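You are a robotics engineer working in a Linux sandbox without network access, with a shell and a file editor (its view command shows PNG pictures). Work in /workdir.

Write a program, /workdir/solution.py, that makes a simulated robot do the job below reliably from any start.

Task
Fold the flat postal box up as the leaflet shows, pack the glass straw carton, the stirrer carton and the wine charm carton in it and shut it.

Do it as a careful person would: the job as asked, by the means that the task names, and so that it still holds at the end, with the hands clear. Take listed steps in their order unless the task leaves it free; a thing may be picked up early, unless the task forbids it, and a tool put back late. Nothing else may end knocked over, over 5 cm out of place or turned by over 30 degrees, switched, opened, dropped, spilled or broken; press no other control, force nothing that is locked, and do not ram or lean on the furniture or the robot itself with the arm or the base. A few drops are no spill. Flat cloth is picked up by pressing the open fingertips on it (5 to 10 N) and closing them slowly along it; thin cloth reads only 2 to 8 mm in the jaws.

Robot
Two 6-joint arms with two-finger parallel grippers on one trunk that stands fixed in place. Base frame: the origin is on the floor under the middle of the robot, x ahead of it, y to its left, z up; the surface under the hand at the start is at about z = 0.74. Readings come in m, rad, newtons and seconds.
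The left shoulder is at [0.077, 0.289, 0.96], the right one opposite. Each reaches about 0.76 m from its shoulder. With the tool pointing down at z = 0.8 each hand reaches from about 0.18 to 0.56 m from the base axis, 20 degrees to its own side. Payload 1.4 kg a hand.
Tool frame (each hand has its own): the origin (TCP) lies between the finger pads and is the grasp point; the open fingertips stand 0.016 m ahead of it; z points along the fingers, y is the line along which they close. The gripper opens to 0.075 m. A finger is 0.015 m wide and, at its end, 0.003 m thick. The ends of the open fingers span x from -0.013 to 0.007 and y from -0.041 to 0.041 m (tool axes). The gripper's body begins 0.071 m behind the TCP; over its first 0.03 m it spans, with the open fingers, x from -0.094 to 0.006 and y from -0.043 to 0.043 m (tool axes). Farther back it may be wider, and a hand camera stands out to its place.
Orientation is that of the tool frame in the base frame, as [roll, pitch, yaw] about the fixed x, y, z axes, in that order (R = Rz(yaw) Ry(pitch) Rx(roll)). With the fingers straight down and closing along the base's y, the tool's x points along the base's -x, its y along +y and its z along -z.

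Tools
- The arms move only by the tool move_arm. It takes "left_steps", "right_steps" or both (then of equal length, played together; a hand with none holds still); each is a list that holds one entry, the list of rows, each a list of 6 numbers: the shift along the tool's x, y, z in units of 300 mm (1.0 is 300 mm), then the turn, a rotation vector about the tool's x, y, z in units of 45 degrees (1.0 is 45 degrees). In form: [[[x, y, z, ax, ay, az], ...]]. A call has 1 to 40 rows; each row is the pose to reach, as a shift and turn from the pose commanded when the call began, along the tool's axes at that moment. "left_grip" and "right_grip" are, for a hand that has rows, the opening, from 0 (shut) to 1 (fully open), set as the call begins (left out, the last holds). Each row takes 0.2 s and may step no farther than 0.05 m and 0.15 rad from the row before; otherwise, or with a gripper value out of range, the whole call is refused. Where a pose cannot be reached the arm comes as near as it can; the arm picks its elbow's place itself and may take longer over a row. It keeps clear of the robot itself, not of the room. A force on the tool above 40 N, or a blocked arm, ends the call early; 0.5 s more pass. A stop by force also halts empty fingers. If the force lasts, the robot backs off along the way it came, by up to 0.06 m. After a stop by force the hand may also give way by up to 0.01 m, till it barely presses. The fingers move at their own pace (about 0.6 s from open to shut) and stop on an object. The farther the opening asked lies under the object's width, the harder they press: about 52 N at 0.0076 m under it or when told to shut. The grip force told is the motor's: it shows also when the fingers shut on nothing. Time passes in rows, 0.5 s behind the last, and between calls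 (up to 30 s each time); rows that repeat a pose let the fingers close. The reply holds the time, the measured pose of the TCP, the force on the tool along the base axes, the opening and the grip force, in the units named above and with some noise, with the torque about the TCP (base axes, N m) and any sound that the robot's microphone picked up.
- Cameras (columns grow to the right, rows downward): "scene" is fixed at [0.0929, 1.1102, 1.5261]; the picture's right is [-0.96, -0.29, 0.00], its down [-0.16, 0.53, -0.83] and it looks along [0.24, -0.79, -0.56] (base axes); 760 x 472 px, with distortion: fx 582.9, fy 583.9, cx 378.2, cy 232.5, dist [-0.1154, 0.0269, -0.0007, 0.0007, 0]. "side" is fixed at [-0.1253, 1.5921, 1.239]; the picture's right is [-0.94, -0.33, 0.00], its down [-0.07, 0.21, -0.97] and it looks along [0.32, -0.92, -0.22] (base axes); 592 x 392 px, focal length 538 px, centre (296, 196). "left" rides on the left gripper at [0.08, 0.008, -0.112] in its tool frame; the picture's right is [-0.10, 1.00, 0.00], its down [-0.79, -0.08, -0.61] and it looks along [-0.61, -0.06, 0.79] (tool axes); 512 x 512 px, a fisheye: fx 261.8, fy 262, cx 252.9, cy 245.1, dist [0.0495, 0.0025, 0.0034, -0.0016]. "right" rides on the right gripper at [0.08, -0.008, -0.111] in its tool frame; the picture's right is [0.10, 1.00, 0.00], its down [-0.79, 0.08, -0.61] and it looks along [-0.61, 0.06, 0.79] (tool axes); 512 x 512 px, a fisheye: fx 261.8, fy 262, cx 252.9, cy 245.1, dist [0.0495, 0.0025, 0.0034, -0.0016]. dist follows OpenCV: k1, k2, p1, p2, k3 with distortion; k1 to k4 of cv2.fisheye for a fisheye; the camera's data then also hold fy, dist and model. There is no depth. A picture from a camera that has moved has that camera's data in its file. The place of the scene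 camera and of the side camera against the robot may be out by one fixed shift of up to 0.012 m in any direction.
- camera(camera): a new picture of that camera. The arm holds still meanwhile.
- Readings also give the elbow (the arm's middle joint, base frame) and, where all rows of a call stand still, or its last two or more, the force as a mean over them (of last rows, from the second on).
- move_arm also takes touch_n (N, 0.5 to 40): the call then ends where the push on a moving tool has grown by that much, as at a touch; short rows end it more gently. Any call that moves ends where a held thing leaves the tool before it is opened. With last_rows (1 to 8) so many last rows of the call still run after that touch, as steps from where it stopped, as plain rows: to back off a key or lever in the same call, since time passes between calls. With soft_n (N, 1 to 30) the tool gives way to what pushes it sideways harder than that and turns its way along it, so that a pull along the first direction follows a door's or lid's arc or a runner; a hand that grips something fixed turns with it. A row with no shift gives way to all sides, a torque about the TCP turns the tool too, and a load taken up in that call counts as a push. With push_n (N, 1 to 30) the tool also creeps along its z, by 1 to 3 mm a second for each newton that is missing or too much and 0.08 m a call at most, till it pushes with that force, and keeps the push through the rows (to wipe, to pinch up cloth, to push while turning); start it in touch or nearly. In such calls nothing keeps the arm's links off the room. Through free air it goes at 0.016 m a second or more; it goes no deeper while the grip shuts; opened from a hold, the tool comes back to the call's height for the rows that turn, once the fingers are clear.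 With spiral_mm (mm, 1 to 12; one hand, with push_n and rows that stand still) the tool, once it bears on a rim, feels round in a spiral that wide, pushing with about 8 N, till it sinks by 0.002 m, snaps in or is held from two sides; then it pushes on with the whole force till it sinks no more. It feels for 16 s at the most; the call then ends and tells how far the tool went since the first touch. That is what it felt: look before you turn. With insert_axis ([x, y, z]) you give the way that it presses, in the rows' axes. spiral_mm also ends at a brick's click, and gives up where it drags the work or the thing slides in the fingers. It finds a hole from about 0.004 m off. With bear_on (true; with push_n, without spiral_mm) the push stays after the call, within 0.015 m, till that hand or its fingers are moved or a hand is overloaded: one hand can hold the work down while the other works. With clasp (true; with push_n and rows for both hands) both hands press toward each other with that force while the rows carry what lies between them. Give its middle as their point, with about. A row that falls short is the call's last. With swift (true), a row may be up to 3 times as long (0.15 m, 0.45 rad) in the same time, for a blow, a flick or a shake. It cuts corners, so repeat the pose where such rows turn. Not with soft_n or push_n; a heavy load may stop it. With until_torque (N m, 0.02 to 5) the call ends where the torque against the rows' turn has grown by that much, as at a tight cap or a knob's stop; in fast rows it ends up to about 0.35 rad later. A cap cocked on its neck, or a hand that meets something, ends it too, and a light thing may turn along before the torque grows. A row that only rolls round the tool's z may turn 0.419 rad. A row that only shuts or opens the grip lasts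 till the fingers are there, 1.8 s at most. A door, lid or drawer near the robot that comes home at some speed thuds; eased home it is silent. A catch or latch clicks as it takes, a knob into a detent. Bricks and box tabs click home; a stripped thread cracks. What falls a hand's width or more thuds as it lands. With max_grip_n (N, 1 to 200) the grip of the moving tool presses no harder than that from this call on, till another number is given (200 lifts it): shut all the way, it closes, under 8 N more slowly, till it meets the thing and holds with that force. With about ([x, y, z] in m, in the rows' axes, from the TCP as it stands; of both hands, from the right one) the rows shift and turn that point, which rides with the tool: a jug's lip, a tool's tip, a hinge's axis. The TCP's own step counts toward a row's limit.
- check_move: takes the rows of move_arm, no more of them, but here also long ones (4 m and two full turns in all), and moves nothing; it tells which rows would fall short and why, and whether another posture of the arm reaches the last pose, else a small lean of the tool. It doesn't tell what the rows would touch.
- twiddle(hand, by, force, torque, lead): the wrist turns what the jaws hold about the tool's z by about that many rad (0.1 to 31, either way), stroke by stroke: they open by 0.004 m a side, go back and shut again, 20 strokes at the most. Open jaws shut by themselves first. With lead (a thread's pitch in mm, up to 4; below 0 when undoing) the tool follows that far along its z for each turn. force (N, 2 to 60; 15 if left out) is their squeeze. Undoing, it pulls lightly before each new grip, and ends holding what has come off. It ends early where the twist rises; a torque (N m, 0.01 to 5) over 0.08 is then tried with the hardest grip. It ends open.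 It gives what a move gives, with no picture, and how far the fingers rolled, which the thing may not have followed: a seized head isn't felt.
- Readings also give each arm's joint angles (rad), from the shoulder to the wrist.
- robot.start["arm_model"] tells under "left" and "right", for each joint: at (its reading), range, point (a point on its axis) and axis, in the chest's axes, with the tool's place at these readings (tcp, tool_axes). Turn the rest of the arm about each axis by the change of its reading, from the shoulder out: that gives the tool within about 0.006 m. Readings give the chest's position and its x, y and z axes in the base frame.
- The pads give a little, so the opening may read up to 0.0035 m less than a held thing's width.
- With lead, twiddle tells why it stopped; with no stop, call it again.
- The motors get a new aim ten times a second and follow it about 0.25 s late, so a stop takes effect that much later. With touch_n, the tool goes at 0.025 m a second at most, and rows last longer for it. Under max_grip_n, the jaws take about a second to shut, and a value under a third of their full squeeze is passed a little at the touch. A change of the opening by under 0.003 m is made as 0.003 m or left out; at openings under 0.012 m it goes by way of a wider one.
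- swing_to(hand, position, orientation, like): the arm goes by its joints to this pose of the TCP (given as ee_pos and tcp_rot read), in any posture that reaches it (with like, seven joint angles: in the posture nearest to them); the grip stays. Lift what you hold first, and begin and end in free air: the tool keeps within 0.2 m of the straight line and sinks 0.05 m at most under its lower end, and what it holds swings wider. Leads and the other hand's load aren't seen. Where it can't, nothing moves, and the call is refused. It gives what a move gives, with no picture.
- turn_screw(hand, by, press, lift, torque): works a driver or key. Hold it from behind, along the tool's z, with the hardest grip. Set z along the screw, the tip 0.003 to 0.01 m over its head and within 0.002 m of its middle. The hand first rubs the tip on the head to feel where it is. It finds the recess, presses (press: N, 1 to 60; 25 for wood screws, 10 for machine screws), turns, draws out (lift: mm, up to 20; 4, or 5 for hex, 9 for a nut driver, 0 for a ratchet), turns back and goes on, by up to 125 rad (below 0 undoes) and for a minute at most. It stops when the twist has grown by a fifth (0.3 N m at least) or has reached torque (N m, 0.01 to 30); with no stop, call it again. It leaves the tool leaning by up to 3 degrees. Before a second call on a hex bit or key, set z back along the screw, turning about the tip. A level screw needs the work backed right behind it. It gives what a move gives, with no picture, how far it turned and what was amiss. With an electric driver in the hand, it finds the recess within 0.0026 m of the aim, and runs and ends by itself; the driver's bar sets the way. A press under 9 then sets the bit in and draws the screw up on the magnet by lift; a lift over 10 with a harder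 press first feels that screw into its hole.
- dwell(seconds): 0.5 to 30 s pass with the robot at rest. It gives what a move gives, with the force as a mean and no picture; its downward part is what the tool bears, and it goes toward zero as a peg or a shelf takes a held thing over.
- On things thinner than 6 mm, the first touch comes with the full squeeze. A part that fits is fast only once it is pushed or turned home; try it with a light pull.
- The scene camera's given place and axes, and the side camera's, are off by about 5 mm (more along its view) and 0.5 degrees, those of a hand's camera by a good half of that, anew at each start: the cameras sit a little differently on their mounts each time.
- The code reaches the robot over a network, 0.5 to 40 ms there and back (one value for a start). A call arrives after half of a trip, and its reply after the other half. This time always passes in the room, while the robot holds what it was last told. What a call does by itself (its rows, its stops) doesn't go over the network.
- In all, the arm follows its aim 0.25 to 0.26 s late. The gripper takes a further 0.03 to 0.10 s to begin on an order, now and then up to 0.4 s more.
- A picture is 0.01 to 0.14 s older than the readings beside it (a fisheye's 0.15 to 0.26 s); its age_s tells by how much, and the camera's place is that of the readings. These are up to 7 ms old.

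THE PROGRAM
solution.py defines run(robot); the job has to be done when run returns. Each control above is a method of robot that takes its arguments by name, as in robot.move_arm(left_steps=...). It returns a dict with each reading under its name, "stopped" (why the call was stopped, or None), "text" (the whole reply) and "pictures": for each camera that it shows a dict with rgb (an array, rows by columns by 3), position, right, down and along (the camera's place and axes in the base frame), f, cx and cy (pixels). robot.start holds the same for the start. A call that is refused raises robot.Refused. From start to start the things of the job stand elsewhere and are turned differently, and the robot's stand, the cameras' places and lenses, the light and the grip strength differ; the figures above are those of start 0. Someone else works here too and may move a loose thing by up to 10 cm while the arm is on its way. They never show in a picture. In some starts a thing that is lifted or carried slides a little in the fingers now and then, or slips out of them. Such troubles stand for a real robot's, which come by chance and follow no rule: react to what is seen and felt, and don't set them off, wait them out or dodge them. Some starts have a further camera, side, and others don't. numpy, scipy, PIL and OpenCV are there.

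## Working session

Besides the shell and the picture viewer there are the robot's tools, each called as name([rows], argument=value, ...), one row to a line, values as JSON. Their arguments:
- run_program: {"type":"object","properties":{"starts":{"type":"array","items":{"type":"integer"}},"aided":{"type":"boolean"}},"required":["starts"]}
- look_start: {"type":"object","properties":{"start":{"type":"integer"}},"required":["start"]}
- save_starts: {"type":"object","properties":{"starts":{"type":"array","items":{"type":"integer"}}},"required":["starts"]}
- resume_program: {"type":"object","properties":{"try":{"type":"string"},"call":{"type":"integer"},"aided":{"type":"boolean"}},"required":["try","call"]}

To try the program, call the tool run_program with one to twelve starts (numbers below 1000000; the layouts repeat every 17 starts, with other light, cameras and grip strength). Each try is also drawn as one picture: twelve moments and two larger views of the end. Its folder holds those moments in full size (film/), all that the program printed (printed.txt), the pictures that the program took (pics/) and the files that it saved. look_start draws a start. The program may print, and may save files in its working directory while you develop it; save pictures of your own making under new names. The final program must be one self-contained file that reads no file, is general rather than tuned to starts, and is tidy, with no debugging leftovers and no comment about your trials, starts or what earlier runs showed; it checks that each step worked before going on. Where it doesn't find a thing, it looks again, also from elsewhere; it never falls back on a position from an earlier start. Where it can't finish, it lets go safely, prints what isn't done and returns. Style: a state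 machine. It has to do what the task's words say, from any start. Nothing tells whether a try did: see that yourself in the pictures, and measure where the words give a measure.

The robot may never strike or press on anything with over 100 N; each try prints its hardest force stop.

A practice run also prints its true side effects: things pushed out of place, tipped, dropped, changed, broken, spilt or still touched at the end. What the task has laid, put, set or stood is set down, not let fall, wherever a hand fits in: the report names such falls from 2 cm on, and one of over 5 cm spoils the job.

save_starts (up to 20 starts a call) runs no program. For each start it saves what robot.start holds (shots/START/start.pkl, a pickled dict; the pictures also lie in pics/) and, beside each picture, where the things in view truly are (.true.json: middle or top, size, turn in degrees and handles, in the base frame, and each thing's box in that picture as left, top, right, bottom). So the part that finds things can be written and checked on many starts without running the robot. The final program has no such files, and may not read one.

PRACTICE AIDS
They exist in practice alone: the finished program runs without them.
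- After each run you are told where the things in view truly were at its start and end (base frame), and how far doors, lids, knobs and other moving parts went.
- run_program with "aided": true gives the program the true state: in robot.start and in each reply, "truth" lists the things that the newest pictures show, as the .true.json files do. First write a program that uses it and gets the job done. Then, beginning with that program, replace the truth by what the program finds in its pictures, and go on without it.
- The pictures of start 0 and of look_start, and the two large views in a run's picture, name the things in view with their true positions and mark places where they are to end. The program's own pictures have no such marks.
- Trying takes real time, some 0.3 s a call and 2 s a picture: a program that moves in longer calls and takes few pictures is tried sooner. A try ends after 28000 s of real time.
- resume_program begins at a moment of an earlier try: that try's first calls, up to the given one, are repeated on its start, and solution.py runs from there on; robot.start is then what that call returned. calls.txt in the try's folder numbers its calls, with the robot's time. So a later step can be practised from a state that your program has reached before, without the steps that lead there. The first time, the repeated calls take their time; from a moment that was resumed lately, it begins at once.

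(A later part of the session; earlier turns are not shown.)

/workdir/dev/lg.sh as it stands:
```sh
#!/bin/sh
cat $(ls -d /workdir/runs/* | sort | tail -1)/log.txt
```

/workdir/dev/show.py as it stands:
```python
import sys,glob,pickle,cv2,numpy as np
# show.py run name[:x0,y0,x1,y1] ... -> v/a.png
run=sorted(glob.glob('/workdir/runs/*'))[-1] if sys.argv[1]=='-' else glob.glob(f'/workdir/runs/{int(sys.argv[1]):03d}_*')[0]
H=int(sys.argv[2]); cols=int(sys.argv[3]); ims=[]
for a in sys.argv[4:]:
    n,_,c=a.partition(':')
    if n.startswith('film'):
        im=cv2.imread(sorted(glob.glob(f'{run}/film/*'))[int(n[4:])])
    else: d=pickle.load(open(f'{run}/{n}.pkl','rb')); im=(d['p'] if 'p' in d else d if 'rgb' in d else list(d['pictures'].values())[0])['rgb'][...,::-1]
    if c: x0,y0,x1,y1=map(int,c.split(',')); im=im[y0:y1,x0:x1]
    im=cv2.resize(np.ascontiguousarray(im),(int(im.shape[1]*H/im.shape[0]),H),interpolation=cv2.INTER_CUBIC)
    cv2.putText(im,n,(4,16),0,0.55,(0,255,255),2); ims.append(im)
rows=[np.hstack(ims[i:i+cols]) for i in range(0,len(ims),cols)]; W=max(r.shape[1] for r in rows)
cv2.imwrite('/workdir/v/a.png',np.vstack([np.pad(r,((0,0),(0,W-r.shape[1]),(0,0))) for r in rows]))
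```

```bash
cd /workdir/dev; ./lg.sh | cut -c1-300; python3 show.py - 700 2 p0 p1 p2 p3
```

```text
0 -0.8932895790730613
( r as the arm can: row 33 (row 33: joint 6 at its end (1 is at the shoulder); short by 0.007 m and 0.052 rad)'] )
( far as the arm can: row 2 (row 2: joint 6 at its end (1 is at the shoulder); short by 0.005 m and 0.052 rad)'] )
avel
    if h in b.adrift: t=b.r['time']; b.swing(h,goal); log('(sync',h,f"{b.r['time']-t:.1f}s)")
                                     ~~~~~~~^^^^^^^^
  File "solution.py", line 204, in swing
    s.note(s.robot.swing_to(hand=h,position=list(T[:3,3]),orientation=list(rpy(T[:3,:3])),like=s.r[h+'_joint angles']),'swing'); s.adrift.discard(h)
           ~~~~~~~~~~~~~~~~^^^^^^^^^^^^^^^^^^^^^^^^^^^^^^^^^^^^^^^^^^^^^^^^^^^^^^^^^^^^^^^^^^^^^^^^^^^^^^^^^^^^^^^^^^^
           ~~~~~~~~~~~~^^
Refused: it found no way there; nothing moved

calls 607Traceback (most recent call last):
  File "/workdir/dev/show.py", line 9, in <module>
    else: d=pickle.load(open(f'{run}/{n}.pkl','rb')); im=(d['p'] if 'p' in d else d if 'rgb' in d else list(d['pictures'].values())[0])['rgb'][...,::-1]
                        ~~~~^^^^^^^^^^^^^^^^^^^^^^^
FileNotFoundError: [Errno 2] No such file or directory: '/workdir/runs/082_start0/p0.pkl'
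```

View /workdir/v/a.png

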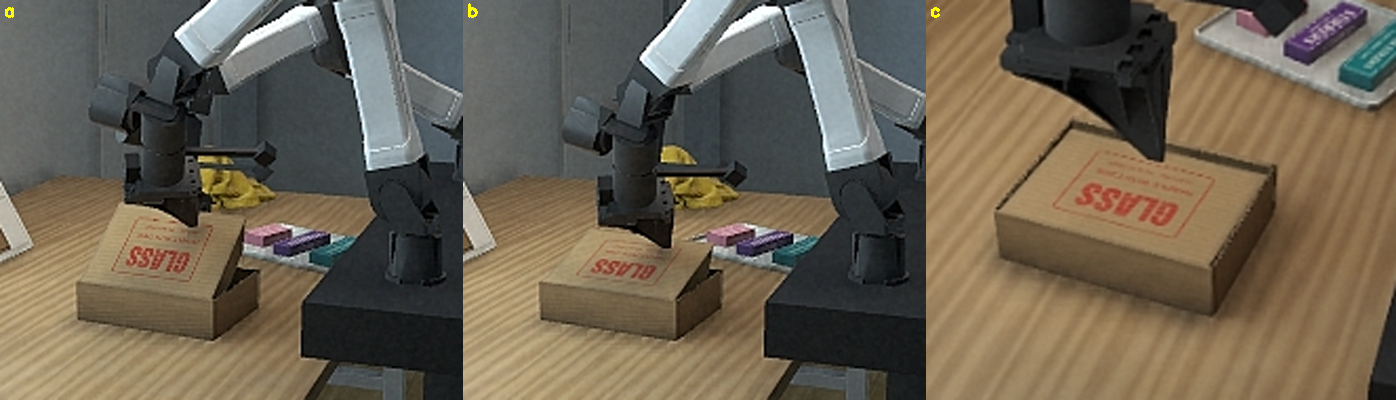

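```bash
cd /workdir/dev; ls -la; wc -l *.py
```

```text
total 516
drwxr-xr-x 2 agent agent   4096 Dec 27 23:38 .
drwxr-xr-x 8 agent agent   4096 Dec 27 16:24 ..
-rw-r--r-- 1 agent agent   1384 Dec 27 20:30 arm.py
-rw-r--r-- 1 agent agent 284700 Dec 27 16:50 cal1.pkl
-rw-r--r-- 1 agent agent   1301 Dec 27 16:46 cal1.py
-rw-r--r-- 1 agent agent   1095 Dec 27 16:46 cal2.py
-rw-r--r-- 1 agent agent   2531 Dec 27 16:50 cal3.py
-rw-r--r-- 1 agent agent   2999 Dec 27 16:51 cal4.py
-rw-r--r-- 1 agent agent    746 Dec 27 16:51 cal5.py
-rw-r--r-- 1 agent agent   2270 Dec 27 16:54 cal6.py
-rw-r--r-- 1 agent agent   1140 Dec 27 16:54 calfix.py
-rw-r--r-- 1 agent agent   1767 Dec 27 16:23 cam.py
-rw-r--r-- 1 agent agent    554 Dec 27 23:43 e1.py
-rw-r--r-- 1 agent agent   5283 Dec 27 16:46 fit.py
-rw-r--r-- 1 agent agent   3805 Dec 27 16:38 hw.py
-rw-r--r-- 1 agent agent   8612 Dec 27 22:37 hw2.py
-rw-r--r-- 1 agent agent   3224 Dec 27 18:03 kin.py
-rwxr-xr-x 1 agent agent     64 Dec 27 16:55 lg.sh
-rwxr-xr-x 1 agent agent    117 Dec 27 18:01 mk.sh
-rw-r--r-- 1 agent agent   1921 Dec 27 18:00 model.py
-rw-r--r-- 1 agent agent   1844 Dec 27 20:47 off.py
-rw-r--r-- 1 agent agent  20249 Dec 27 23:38 ops.py
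-rw-r--r-- 1 agent agent    938 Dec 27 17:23 ortho.py
-rw-r--r-- 1 agent agent  30594 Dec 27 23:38 plan.py
-rw-r--r-- 1 agent agent    802 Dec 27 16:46 plot.py
-rw-r--r-- 1 agent agent   1001 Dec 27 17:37 show.py
-rw-r--r-- 1 agent agent   1964 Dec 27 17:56 space.py
-rw-r--r-- 1 agent agent    427 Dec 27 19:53 t1.py
-rw-r--r-- 1 agent agent    582 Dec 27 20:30 t10.py
-rw-r--r-- 1 agent agent    705 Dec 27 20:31 t11.py
-rw-r--r-- 1 agent agent    484 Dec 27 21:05 t12.py
-rw-r--r-- 1 agent agent    740 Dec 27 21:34 t13.py
-rw-r--r-- 1 agent agent    339 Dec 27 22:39 t14.py
-rw-r--r-- 1 agent agent    586 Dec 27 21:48 t15.py
-rw-r--r-- 1 agent agent    735 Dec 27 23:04 t16.py
-rw-r--r-- 1 agent agent    421 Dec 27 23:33 t17.py
-rw-r--r-- 1 agent agent    210 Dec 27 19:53 t2.py
-rw-r--r-- 1 agent agent    348 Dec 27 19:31 t3.py
-rw-r--r-- 1 agent agent    842 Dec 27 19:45 t4.py
-rw-r--r-- 1 agent agent   1220 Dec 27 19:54 t5.py
-rw-r--r-- 1 agent agent    521 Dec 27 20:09 t6.py
-rw-r--r-- 1 agent agent   1019 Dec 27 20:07 t7.py
-rw-r--r-- 1 agent agent    269 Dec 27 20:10 t8.py
-rw-r--r-- 1 agent agent   1375 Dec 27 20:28 t9.py
-rw-r--r-- 1 agent agent   1755 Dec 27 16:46 util.py
-rw-r--r-- 1 agent agent   1360 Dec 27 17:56 view.py
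    24 arm.py
    21 cal1.py
    17 cal2.py
    42 cal3.py
    47 cal4.py
    15 cal5.py
    39 cal6.py
     1 calfix.py
    34 cam.py
     7 e1.py
    81 fit.py
    74 hw.py
   124 hw2.py
    67 kin.py
    33 model.py
    36 off.py
   261 ops.py
    16 ortho.py
   428 plan.py
    10 plot.py
    14 show.py
    32 space.py
    12 t1.py
    11 t10.py
    12 t11.py
     6 t12.py
    15 t13.py
     7 t14.py
     7 t15.py
    11 t16.py
     7 t17.py
     3 t2.py
     7 t3.py
     8 t4.py
    19 t5.py
    10 t6.py
    12 t7.py
     4 t8.py
    21 t9.py
    29 util.py
    19 view.py
  1643 total
```

```bash
cd /workdir/dev; cat kin.py arm.py model.py space.py
```

```text
import numpy as np
import cv2
from itertools import product
from functools import partial, lru_cache
from scipy.spatial.transform import Rotation as Rot

def rotvec(v):
    v = np.asarray(v, float); a = np.linalg.norm(v)
    if a < 1e-12: return np.eye(3)
    k = v / a; K = np.array([[0,-k[2],k[1]],[k[2],0,-k[0]],[-k[1],k[0],0]])
    return np.eye(3) + np.sin(a)*K + (1-np.cos(a))*K@K
def logrot(R): return Rot.from_matrix(R).as_rotvec()
def rx(d): return rotvec([np.radians(d),0,0])
def ry(d): return rotvec([0,np.radians(d),0])
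def rz(d): return rotvec([0,0,np.radians(d)])
def pose(p, R=None):
    T = np.eye(4); T[:3,3] = p
    if R is not None: T[:3,:3] = R
    return T
def inv(T):
    return pose(-T[:3,:3].T@T[:3,3], T[:3,:3].T)
def app(T,P): return np.asarray(P,float)@T[:3,:3].T+T[:3,3]
def unit(v):
    v = np.asarray(v, float); return v/np.linalg.norm(v)
def frame(z, x):
    z = unit(z); x = np.asarray(x,float); x = unit(x - z*(x@z))
    return np.column_stack([x, np.cross(z,x), z])
def rpy(R): return Rot.from_matrix(R).as_euler('xyz')
def from_rpy(a): return Rot.from_euler('xyz', a).as_matrix()
DOWN=frame([0,0,-1],[-1,0,0])
SIDE={'left':1,'right':-1}
LIM=np.array([[-2.58,3.01],[-1.535,2.059],[0.035,3.054],[-1.535,1.535],[0.035,3.106],[-2.059,2.059]])
R0=np.array([[0,0,1.],[0,1,0],[-1,0,0]])
def ik(hand,T):
    """joint angles (6) as read, and margin to limits (rad); margin<0: unreachable"""
    s=SIDE[hand]; R=T[:3,:3]
    W=T[:3,3]-R@np.array([0.044,0,0.1663])-np.array([0.06,0.3*s,0.96])
    a1=np.arctan2(W[1],W[0]); c,n=np.cos(a1),np.sin(a1)
    M=np.array([[c,n,0],[-n,c,0],[0,0,1]])@R@R0.T
    phi=np.arctan2(-M[2,0],M[0,0]); a5=np.arcsin(np.clip(M[1,0],-1,1)); a6=np.arctan2(-M[1,2],M[1,1])
    if phi<-np.pi/2: phi+=2*np.pi
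    r=np.hypot(W[0],W[1])-0.02-0.074*np.cos(phi); z=W[2]+0.074*np.sin(phi)
    L1,L2,g=0.264,np.hypot(0.245,0.06),np.arctan2(0.06,0.245)
    d=np.hypot(r,z); ce=(d*d-L1*L1-L2*L2)/(2*L1*L2)
    e=np.arccos(np.clip(ce,-1,1))
    q2=np.arctan2(r,z)-np.arctan2(L2*np.sin(e),L1+L2*np.cos(e)); q3=e+g
    q4=phi-q2-q3+np.pi/2
    q=np.array([-s*a1,q2,q3,q4,np.pi/2+s*a5,-s*a6])
    m=min((q-LIM[:,0]).min(),(LIM[:,1]-q).min(),(L1+L2-0.009-d)*10)
    return q,m
def links(hand,q):
    """shoulder, elbow, wrist pitch, wrist centre, tool pose"""
    s=SIDE[hand]; A=rotvec([0,0,-s*q[0]]); p0=np.array([0.06,0.3*s,0.96])+A@[0.02,0,0]
    p1=p0+A@rotvec([0,q[1],0])@[0,0,0.264]
    B=A@rotvec([0,q[1]+q[2]-np.pi/2,0]); p2=p1+B@[0.245,0,0.06]
    C=B@rotvec([0,q[3],0]); p3=p2+C@[0.074,0,0]
    R=C@rotvec([0,0,s*(q[4]-np.pi/2)])@rotvec([-s*q[5],0,0])@R0
    return p0,p1,p2,p3,pose(p3+R@[0.044,0,0.1663],R),C
CAM_R=np.array([[0,1,0],[-0.7915,0,-0.6112],[-0.6112,0,0.7915]])
def look_pose(cam_pos, target, down):
    al=unit(np.array(target,float)-cam_pos); rt=unit(np.cross(down,al)); dn=np.cross(al,rt)
    R=np.column_stack([rt,dn,al])@CAM_R; u,_,vt=np.linalg.svd(R); R=u@vt
    return pose(np.array(cam_pos)-R@np.array([0.08,0,-0.112]),R)
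def jac(hand,q):
    s=SIDE[hand]; p0,p1,p2,p3,T,C=links(hand,q); y=C[:,1]
    ax=np.array([[0,0,-s],y,y,y,s*C[:,2],-s*T[:3,2]]); pt=np.array([[0.06,0.3*s,0.96],p0,p1,p2,p3,p3])
    return np.vstack([np.cross(ax,T[:3,3]-pt).T,ax.T])
# ---- how the real arm differs from its readings
STIFF=np.array([80,80,80,11,10.5,10.])                 # N m per rad of command ahead of the joint
DRAG=np.array([4.5,12.5,9.,8.,8.5,6.])*1e-3          # rad by which a joint trails its command
FLEX=np.array([1.5,0.7,0.7,4.3,2.8,3.])*1e-3         # rad per N m that the readings do not show
PLAY=np.array([3.3,0.6,0.,0.2,1.1,0.4])*1e-3         # rad of backlash
ARM_MEAN=np.r_[np.zeros(6),0,0,-0.002,-0.002,-0.015,0,np.zeros(6)]
ARM_SIGMA=np.r_[0.008,0.014,0.01,0.033,0.026,0.03,0.009,0.003,0.003,0.004,0.005,0.002,0.003,0.002,0.003,[0.005]*3]
def small(d): return pose(d[:3],rotvec(d[3:]))
def weight_torque(h,q):
    p0,p1,p2,p3,T,C=links(h,q); y=C[:,1]; s=SIDE[h]
    m=np.array([1.3,0.9,0.45,0.35,0.65]); c=np.array([(p0+p1)/2,(p1+p2)/2,(p2+p3)/2,p3+T[:3,2]*0.02,app(T,[-0.038,0,-0.09])])
    out=[0.]
    for j,(a,p) in enumerate(zip((y,y,y,s*C[:,2],-s*T[:3,2]),(p0,p1,p2,p3,p3))):
        d=m[j:]@(c[j:]-p)*9.81; out.append(a[1]*d[0]-a[0]*d[1])
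    return np.array(out)
def bent(h,q,sense,tau=0.):
    return q+FLEX*(weight_torque(h,q)-tau)-PLAY*sense
def real_pose(h,x,q):
    o=np.array([0.06,0.3*SIDE[h],0.96]); R=rotvec(x[9:12])
    return pose(o+x[6:9]-R@o,R)@links(h,q+x[:6])[4]
def joints_for(h,x,T):
    o=np.array([0.06,0.3*SIDE[h],0.96]); R=rotvec(x[9:12])
    q,_=ik(h,inv(pose(o+x[6:9]-R@o,R))@T)
    return q-x[:6]
# ---- the blank: u toward the lid, v to the left, w up; hinge lines at mid thickness
CARD=0.003
def _mirror(pts): return [(u,-v) for u,v in pts][::-1]
def _sym(half): return half+_mirror(half)
_ear=[(0.0732,0.1035),(0.132,0.1035),(0.132,0.1425),(0.112,0.1535),(0.0732,0.1535)]
_fear=[(-u,v) for u,v in _ear][::-1]
_side=[(-0.0732,0.1015),(0.0732,0.1015),(0.0732,0.1548),(-0.0732,0.1548)]
_wing=[(0.134,0.097),(0.266,0.097),(0.249,0.142),(0.187,0.142),(0.171,0.135),(0.156,0.125),(0.143,0.112)]
# name: parent, hinge point, hinge axis, outline
PANELS={
 'floor':(None,None,None,_sym([(0.0766,0.1015),(-0.0766,0.1015)])),
 'L':('floor',(0,0.1015),(1,0),_side),'R':('floor',(0,-0.1015),(-1,0),_mirror(_side)),
 'lf':('L',(-0.0732,0),(0,1),_fear),'rf':('R',(-0.0732,0),(0,1),_mirror(_fear)),
 'lb':('L',(0.0732,0),(0,-1),_ear),'rb':('R',(0.0732,0),(0,-1),_mirror(_ear)),
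 'F':('floor',(-0.0766,0),(0,1),_sym([(-0.0766,0.1025),(-0.1296,0.1025)])),
 'T':('F',(-0.1296,0),(0,1),_sym([(-0.1296,0.0985),(-0.1363,0.0985)])),
 'I':('T',(-0.1363,0),(0,1),_sym([(-0.1363,0.0985),(-0.188,0.0975),(-0.188,0.074),(-0.191,0.072),(-0.191,0.042),(-0.188,0.040)])),
 'B':('floor',(0.0766,0),(0,-1),_sym([(0.1297,0.1015),(0.0766,0.1015)])),
 'D':('B',(0.1297,0),(0,-1),_sym([(0.273,0.097),(0.1297,0.097)])),
 'lw':('D',(0,0.097),(1,0),_wing),'rw':('D',(0,-0.097),(-1,0),_mirror(_wing)),
 'P':('D',(0.273,0),(0,-1),_sym([(0.318,0.078),(0.273,0.090)])),
}
def panel_poses(ang):
    """box-frame pose of each panel's flat coordinates for hinge angles in degrees"""
    return _poses(tuple(ang.get(n,0.) for n in PANELS))
@lru_cache(2000)
def _poses(values):
    out={}; ang=dict(zip(PANELS,values))
    for n,(parent,pt,ax,_) in PANELS.items():
        if parent is None: out[n]=np.eye(4); continue
        R=rotvec(np.array([*ax,0.])*np.radians(ang.get(n,0.))); p=np.array([*pt,CARD/2])
        out[n]=out[parent]@pose(p-R@p,R)
    return out
# ---- room for the arms: each arm is a set of balls, everything else a set of blocks
def _hand_balls():
    out=[]
    for z,t,x0,n in ((0.013,0.003,-0.005,2),(0.0,0.005,-0.016,2),(-0.018,0.009,-0.031,3),(-0.038,0.016,-0.048,4),(-0.056,0.024,-0.05,3)):
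        out+=[(x,s*t/2,z,t/2,s) for x in np.linspace(x0+t/2,0.007-t/2,n) for s in (1,-1)]
    out+=[(x,y,-0.085,0.019,0) for x in (-0.078,-0.044,-0.01) for y in (-0.028,0,0.028)]
    out+=[(-0.044,0,-0.12,0.033,0),(-0.044,0,-0.16,0.036,0),(0.01,0,-0.122,0.012,0),(0.04,0,-0.122,0.012,0),(0.085,0,-0.118,0.024,0)]
    return np.array(out)
HAND=_hand_balls()
FINGERS=int((HAND[:,4]!=0).sum())
RADII=np.r_[HAND[:,3],0.035,0.036,0.04,[0.036]*5,[0.045]*4]
def balls(h,q,opening):
    p0,p1,p2,p3,T,C=links(h,q); P=HAND[:,:3].copy(); P[:,1]+=HAND[:,4]*opening/2
    k=np.linspace(0.15,0.95,5)[:,None]; up=p1+0.03*unit(p1-(p0+p2)/2)
    return np.vstack([app(T,P),p3+C[:,2]*0.05,(p2+p3)/2+C[:,2]*0.03,p2,p2+(up-p2)*k,p1+(p0-p1)*np.linspace(0,0.6,4)[:,None]])
def block(T,lo,hi):
    lo,hi=np.array(lo,float),np.array(hi,float)
    return inv(T@pose((lo+hi)/2)),(hi-lo)/2
def panel_blocks(B,ang,skip=()):
    return [block(B@T,[*np.min(PANELS[n][3],0),0],[*np.max(PANELS[n][3],0),CARD]) for n,T in panel_poses(ang).items() if n not in skip]
def gaps(P,blocks):
    """how far each ball is from the nearest block"""
    if not blocks: return np.ones(len(P))
    I=np.array([b[0] for b in blocks]); half=np.array([b[1] for b in blocks])
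    d=np.abs(P@I[:,:3,:3].transpose(0,2,1)+I[:,None,:3,3])-half[:,None]
    return (np.linalg.norm(np.maximum(d,0),axis=2)+np.minimum(d.max(2),0)).min(0)-RADII[:len(P)]
def apart(P,Q):
    return (np.linalg.norm(P[:,None]-Q,axis=2)-RADII[:,None]-RADII).min()
SLAB=[block(np.eye(4),[-0.2,-0.5,0.83],[0.15,0.5,0.895])]
def lean(azimuth,tilt,roll=0):
    """fingers down, then pointing by `tilt` toward `azimuth`; `roll` turns the jaws"""
    return rz(azimuth)@ry(-tilt)@rz(roll)@DOWN
```

```bash
cd /workdir/dev; cat hw2.py; cat e1.py off.py
```

```text
import pickle,re
LOG=open('log.txt','w') if 'NOLOG' not in globals() else None
def log(*a): print(*a,file=LOG,flush=True)
np.set_printoptions(precision=4,suppress=True,linewidth=200)
TIP=np.array([0,0,0.015]); TABLE=0.74; UP=np.array([0,0,1.])
def meas(r,h): return pose(r[h+'_ee_pos'],from_rpy(r[h+'_tcp_rot']))
class Way:
    """the tool's point `at` stands at p with the axes R and pushes with F"""
    def __init__(s,p,R,F=(0,0,0),at=TIP,M=(0,0,0)):
        s.p,s.R,s.F,s.at,s.M=np.array(p,float),R,np.array(F,float),np.array(at,float),np.array(M,float)
    @property
    def T(s): return pose(s.p-s.R@s.at,s.R)
    def within(s,B): return Way(app(B,s.p),B[:3,:3]@s.R,B[:3,:3]@s.F,s.at,B[:3,:3]@s.M)
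    def shifted(s,d,F=(0,0,0)): return Way(s.p+d,s.R,F,s.at)
def mix(a,b,t):
    pa=app(a.T,b.at); Ma=a.M+np.cross(a.p-pa,a.F)
    return Way(pa+(b.p-pa)*t,rotvec(logrot(b.R@a.R.T)*t)@a.R,a.F+(b.F-a.F)*t,b.at,Ma+(b.M-Ma)*t)
def between(a,b,step,ang):
    pa=app(a.T,b.at); w=logrot(b.R@a.R.T)
    ramp=1. if np.linalg.norm(a.F)<1.5 and np.linalg.norm(b.F)<4.5 else 2.5
    n=int(np.ceil(max(1,np.linalg.norm(b.p-pa)/step,np.linalg.norm(b.T[:3,3]-a.T[:3,3])/0.03,np.linalg.norm(w)/ang,np.linalg.norm(b.F-a.F)/ramp)-1e-6))
    return [mix(a,b,t) for t in np.arange(1,n+1)/n]
class Halt(Exception): pass
class Bot:
    def __init__(s,robot,cal):
        s.angles=true_angles(robot.start.get('truth')); s.calls=0; s.adrift=set(SIDE); s.ang={}; s.robot=robot; s.r=robot.start; s.rec=[]; s.x={h:np.array(cal[h]) for h in SIDE}; s.truth=s.r.get('truth')
        s.cmd={h:meas(s.r,h) for h in SIDE}; s.sense={h:np.zeros(6) for h in SIDE}; s.tau={h:np.zeros(6) for h in SIDE}
        s.q={h:s.read(h) for h in SIDE}; s.way={h:Way(app(s.T(h),TIP),s.T(h)[:3,:3]) for h in SIDE}; s.grip={h:1. for h in SIDE}
    def read(s,h): return ik(h,meas(s.r,h))[0]
    def T(s,h): return real_pose(h,s.x[h],bent(h,s.read(h),s.sense[h],s.tau[h]))
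    def at(s,h): return app(s.T(h),s.way[h].at)
    def push(s,h):
        q=s.read(h); tau=STIFF*(ik(h,s.cmd[h])[0]-q-DRAG*s.sense[h]); J=jac(h,q); T=meas(s.r,h)
        Jp=J[:3]+np.cross(J[3:].T,T[:3,:3]@s.way[h].at).T; w=1/(STIFF*DRAG)
        return np.linalg.lstsq(Jp.T*w[:,None],tau*w,rcond=None)[0]
    def note(s,r,tag=''):
        s.r=r; s.truth=r.get('truth') or s.truth; s.angles.update(true_angles(s.truth))
        s.calls+=1; s.rec.append(dict(tag=tag,call=s.calls,tau=dict(s.tau),way={h:vars(w) for h,w in s.way.items()},grip=dict(s.grip),ang=dict(s.ang),cmd=dict(s.cmd),q=dict(s.q),sense=dict(s.sense),r={k:v for k,v in r.items() if k!='pictures'}))
    def save(s): pickle.dump(s.rec,open('rec.pkl','wb'))
    def command(s,h,w,sense=None):
        q=joints_for(h,s.x[h],w.T); tau=jac(h,q).T@np.r_[w.F,np.cross(w.R@w.at,w.F)+w.M]
        q=q-FLEX*(weight_torque(h,q)-tau)
        s.sense[h]=np.clip(s.sense[h]+((q-s.q[h])/0.002 if sense is None else sense),-1,1); s.q[h]=q; s.tau[h]=tau; s.way[h]=w
        return links(h,q+(DRAG+PLAY)*s.sense[h]+tau/STIFF)[4]
    def swing(s,h,w):
        T=s.command(h,w); s.cmd[h]=T
        s.note(s.robot.swing_to(hand=h,position=list(T[:3,3]),orientation=list(rpy(T[:3,:3])),like=s.r[h+'_joint angles']),'swing'); s.adrift.discard(h)
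    def move(s,paths,grips={},step=0.025,ang=0.1,tag='',carry=False,sense=None,**kw):
        cmds={}
        for h,ws in paths.items():
            ws=[s.way[h]]+(ws if isinstance(ws,list) else [ws]); cmds[h]=[]; last=s.cmd[h]
            for w in [w for a,b in zip(ws,ws[1:]) for w in between(a,b,step,ang)]:
                T=s.command(h,w,sense); D=inv(last)@T; v=logrot(D[:3,:3]); n=int(max(np.linalg.norm(D[:3,3])/0.048,np.linalg.norm(v)/0.145))+1
                cmds[h]+=[last@pose(D[:3,3]*t,rotvec(v*t)) for t in np.arange(1,n+1)/n]; last=T
        n=max(map(len,cmds.values())); cmds={h:c+[c[-1]]*(n-len(c)) for h,c in cmds.items()}; grips=dict(grips)
        while n:
            a={}; held=dict(s.cmd)
            for h,c in cmds.items():
                I=inv(s.cmd[h]); s.cmd[h]=c[:40][-1]
                a[h+'_steps']=[[np.r_[D[:3,3]/0.3,logrot(D[:3,:3])/(np.pi/4)].tolist() for D in (I@T for T in c[:40])]]
                if h in grips: a[h+'_grip']=s.grip[h]=grips.pop(h)
            r=s.robot.move_arm(**a,**kw); s.note(r,tag); done=40
            why=r['stopped'] or [f'{k}: {r[k]}' for k in r if 'reach' in k]
            if why: s.adrift=set(SIDE)
            if why and not r['stopped']:
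                log('(',str(why)[-110:],')')
                if all(float(d)<0.02 and float(t)<0.12 for d,t in re.findall(r'short by ([\d.]+) m and ([\d.]+) rad',str(why))): why=None
            if 'left the tool' in str(why) and not carry:
                done=min(int(re.search(r'row (\d+)',why)[1]),n)-1; log('(slip stop)'); rest={}
                for h in SIDE:
                    c=cmds[h][done:] if h in cmds else [held[h]]*(n-done); s.cmd[h]=meas(r,h); D=inv(s.cmd[h])@c[0]
                    rest[h]=[s.cmd[h]@pose(D[:3,3]*t,rotvec(logrot(D[:3,:3])*t)) for t in (0.25,0.5,0.75)]+c
                cmds=rest; n+=3-done; continue
            if why:
                for h in SIDE:
                    if 'now the measured' in str(why): s.resync(h)
                raise Halt(f'{tag} {why}')
            cmds={h:c[40:] for h,c in cmds.items()}; n=max(n-40,0)
    def resync(s,h):
        s.cmd[h]=meas(s.r,h); s.tau[h]=np.zeros(6); T=s.T(h); s.way[h]=Way(app(T,TIP),T[:3,:3]); s.q[h]=s.read(h)
    def let_go(s,h,opening=1.,**kw):
        r=s.robot.move_arm(**{h+'_steps':[[[0.]*6]*3],h+'_grip':opening},**kw); s.note(r,'open'); s.grip[h]=opening
        if r['stopped'] and 'now the measured' in r['stopped']:
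            for k in SIDE: s.resync(k)
            raise Halt(r['stopped'])
    def wait(s,t): s.note(s.robot.dwell(seconds=t),'dwell')
    def pic(s,c,name=None):
        r=s.robot.camera(camera=c); s.calls+=1; p=r['pictures'][c]; s.truth=r.get('truth')
        if name: pickle.dump(dict(p=p,truth=s.truth,r={k:v for k,v in s.r.items() if k!='pictures'},cmd=s.cmd,sense=s.sense,tau=s.tau,x=s.x),open(name+'.pkl','wb'))
        return p
SHORT={'front wall':'F','wall top':'T','inner wall':'I','left side':'L','right side':'R','left front ear':'lf','right front ear':'rf','left back ear':'lb','right back ear':'rb','back wall':'B','lid':'D','left lid wing':'lw','right lid wing':'rw','lid flap':'P'}
def true_angles(truth): return {SHORT[t['name'][16:]]:t['now'] for t in truth or [] if 'now' in t and t['name'][16:] in SHORT}
def angles(truth):
    d=true_angles(truth); return ' '.join(f'{k}={d[k]:.0f}' for k in globals().get('SHOW',SHORT.values()) if k in d and abs(d[k])>0.6)
def true_box(truth):
    T={t['name']:t for t in truth}; b=T['flat postal box']; P=[(0,0)];Q=[b['centre'][:2]]
    for n,p in {'left side':(0,0.1015),'right side':(0,-0.1015),'front wall':(-0.0766,0),'back wall':(0.0766,0)}.items():
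        if 'flat postal box '+n in T: P.append(p);Q.append(T['flat postal box '+n]['pivot'][:2])
    P=np.array(P)@[1,1j];Q=np.array(Q)@[1,1j]; a=np.radians(b['yaw']+90)
    if len(P)>3: a=np.angle(((Q-Q.mean())*np.conj(P-P.mean())).sum())
    c=Q.mean()-np.exp(1j*a)*P.mean()
    return pose([c.real,c.imag,TABLE],rz(np.degrees(a)))
def report(b,B,tag,hs=('left',)):
    r=b.r; o=f'{tag} t={r["time"]:.0f}'; ii=lambda v:' '.join(f'{x:.0f}' for x in v)
    for h in hs:
        o+=f' | {h[0]} ({ii(app(inv(B),b.at(h))*1e3)}) e({ii((b.at(h)-b.way[h].p)@B[:3,:3]*1e3)}) F({ii(b.push(h)@B[:3,:3])}) g{r[h+"_opening"]*1e3:.0f}'
    bx=[t for t in b.truth or [] if t['name']=='flat postal box']
    if bx: o+=f' | box {ii(app(inv(B),bx[0]["centre"])*1e3)} {(bx[0]["yaw"]+90-np.degrees(np.arctan2(B[1,0],B[0,0]))+180)%360-180:.0f} {bx[0].get("tilt")}'
    o+=' '+angles(b.truth)
    for k in r:
        if 'sound' in k or 'hear' in k: o+=f' {k}:{r[k]}'
    log(o)
def run(robot):
    p=np.array(robot.start['left_ee_pos']); st=globals().get('START') or min({'0':0.3169,'13':0.2718,'9':0.2532}.items(),key=lambda kv:abs(kv[1]-p[0]))[0]
    b=Bot(robot,{h:CAL[st,h] for h in SIDE})
    if 'RESUME' in globals():
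        import glob
        R=pickle.load(open(glob.glob(f'/workdir/runs/{RESUME[0]:03d}_*/rec.pkl')[0],'rb')); k=[k for k in R if k['call']<=RESUME[1]][-1]; b.calls=RESUME[1]
        b.cmd,b.q,b.sense,b.tau,b.grip,b.ang=(k[n] for n in ('cmd','q','sense','tau','grip','ang')); b.way={h:Way(**w) for h,w in k['way'].items()}; b.truth=b.truth or k['r']['truth']
    try: experiment(b)
    except Halt as e: log("HALT",e)
    except Exception:
        import traceback; log(traceback.format_exc()[-700:])
    finally: b.save(); log('calls',b.calls)
START='0'; RESUME=(79,605); SHOW=('lb','B','D','P')
def experiment(b):
    j=Job(b); j.look(); w=j.world; w.ang['rf']=90; c=w.B[:3,3]
    for i,(h,p,t,d) in enumerate([('left',(0.25,0.3,1.03),(0,0.07,0),(0,0,-1)),('left',(0.36,0.2,1.02),(0.02,0.03,0),(-1,0,0)),('right',(0.33,-0.03,1.0),(0,0.02,0.02),(0,0,-1)),('right',(0.27,0.05,1.08),(0,0.05,0.02),(0,0,-1))]):
        T=look_pose(np.array(p),c+t,np.array(d,float)); log(i,ik(h,T)[1])
        if h=='right': j.park('left')
        j.travel(h,Way(app(T,TIP),T[:3,:3]),1); b.wait(0.5); b.pic(h,f'p{i}')
from util import *
NOLOG=1
for f in ('arm','calfix','space','hw2','plan','view'): exec(open(f'/workdir/dev/{f}.py').read())
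_old=Stance.__init__
ALL=[]
def _new(s,world,h,steps,merit=0.,touch=()):
    steps=list(steps); _old(s,world,h,steps,merit,touch); s.args=(world,h,steps,touch); ALL.append(s)
Stance.__init__=_new
def why(s):
    world,h,steps,touch=s.args; o=[]
    for i,(way,opening,ang) in enumerate(steps):
        w=way.within(world.B); q,m=ik(h,w.T); mm=np.minimum(q-LIM[:,0],LIM[:,1]-q)
        o.append((m*0.1,f'ik{i}:J{mm.argmin()+1 if mm.min()<=m+1e-9 else "reach"}')); P=balls(h,q,opening)
        for n,bl in zip(PANELS,world.panels(ang)):
            g=gaps(P,[bl]); g[:FINGERS]+=0.004 if n not in touch else 1; o.append((g.min(),f'{n}{i}:b{g.argmin()}'))
        o+=[(gaps(P,SLAB).min()-0.015,f'slab{i}'),(gaps(P,world.things).min(),f'thing{i}'),((P[:,2]-RADII)[FINGERS:].min()-TABLE,f'table{i}')]
    v,n=min(o); return v,n
def workers(): 
    W=[(why(c),c.hand[0],round(c.merit,2)) for c in ALL if len(c.args[2])>3]; ALL.clear()
    return ' '.join(f'{h}{w[0]*1e3:.0f}/{w[1]}' for hh in 'lr' for w,h,m in sorted([x for x in W if x[1]==hh],reverse=True)[:4])

def things_of(T):
    out=[]
    for n,t in T.items():
        if 'carton' in n and 'size' in t or 'tray' in n:
            h=np.array(t['size'])/2; out.append(block(pose(t['centre'],rz(t['yaw'])),-h,h))
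    return out

import glob
def world_at(run,call=10**6):
    R=pickle.load(open(glob.glob(f'/workdir/runs/{run:03d}_*/rec.pkl')[0],'rb')); seen={}; w=World(np.eye(4))
    for k in R:
        if k['call']>call: break
        t=k['r'].get('truth') or []; seen.update({x['name']:x for x in t}); w.ang.update(k['ang']); w.ang.update(true_angles(t))
        if any(x['name']=='flat postal box' for x in t): w.B=true_box(t)
    w.things=things_of(seen); return w
```

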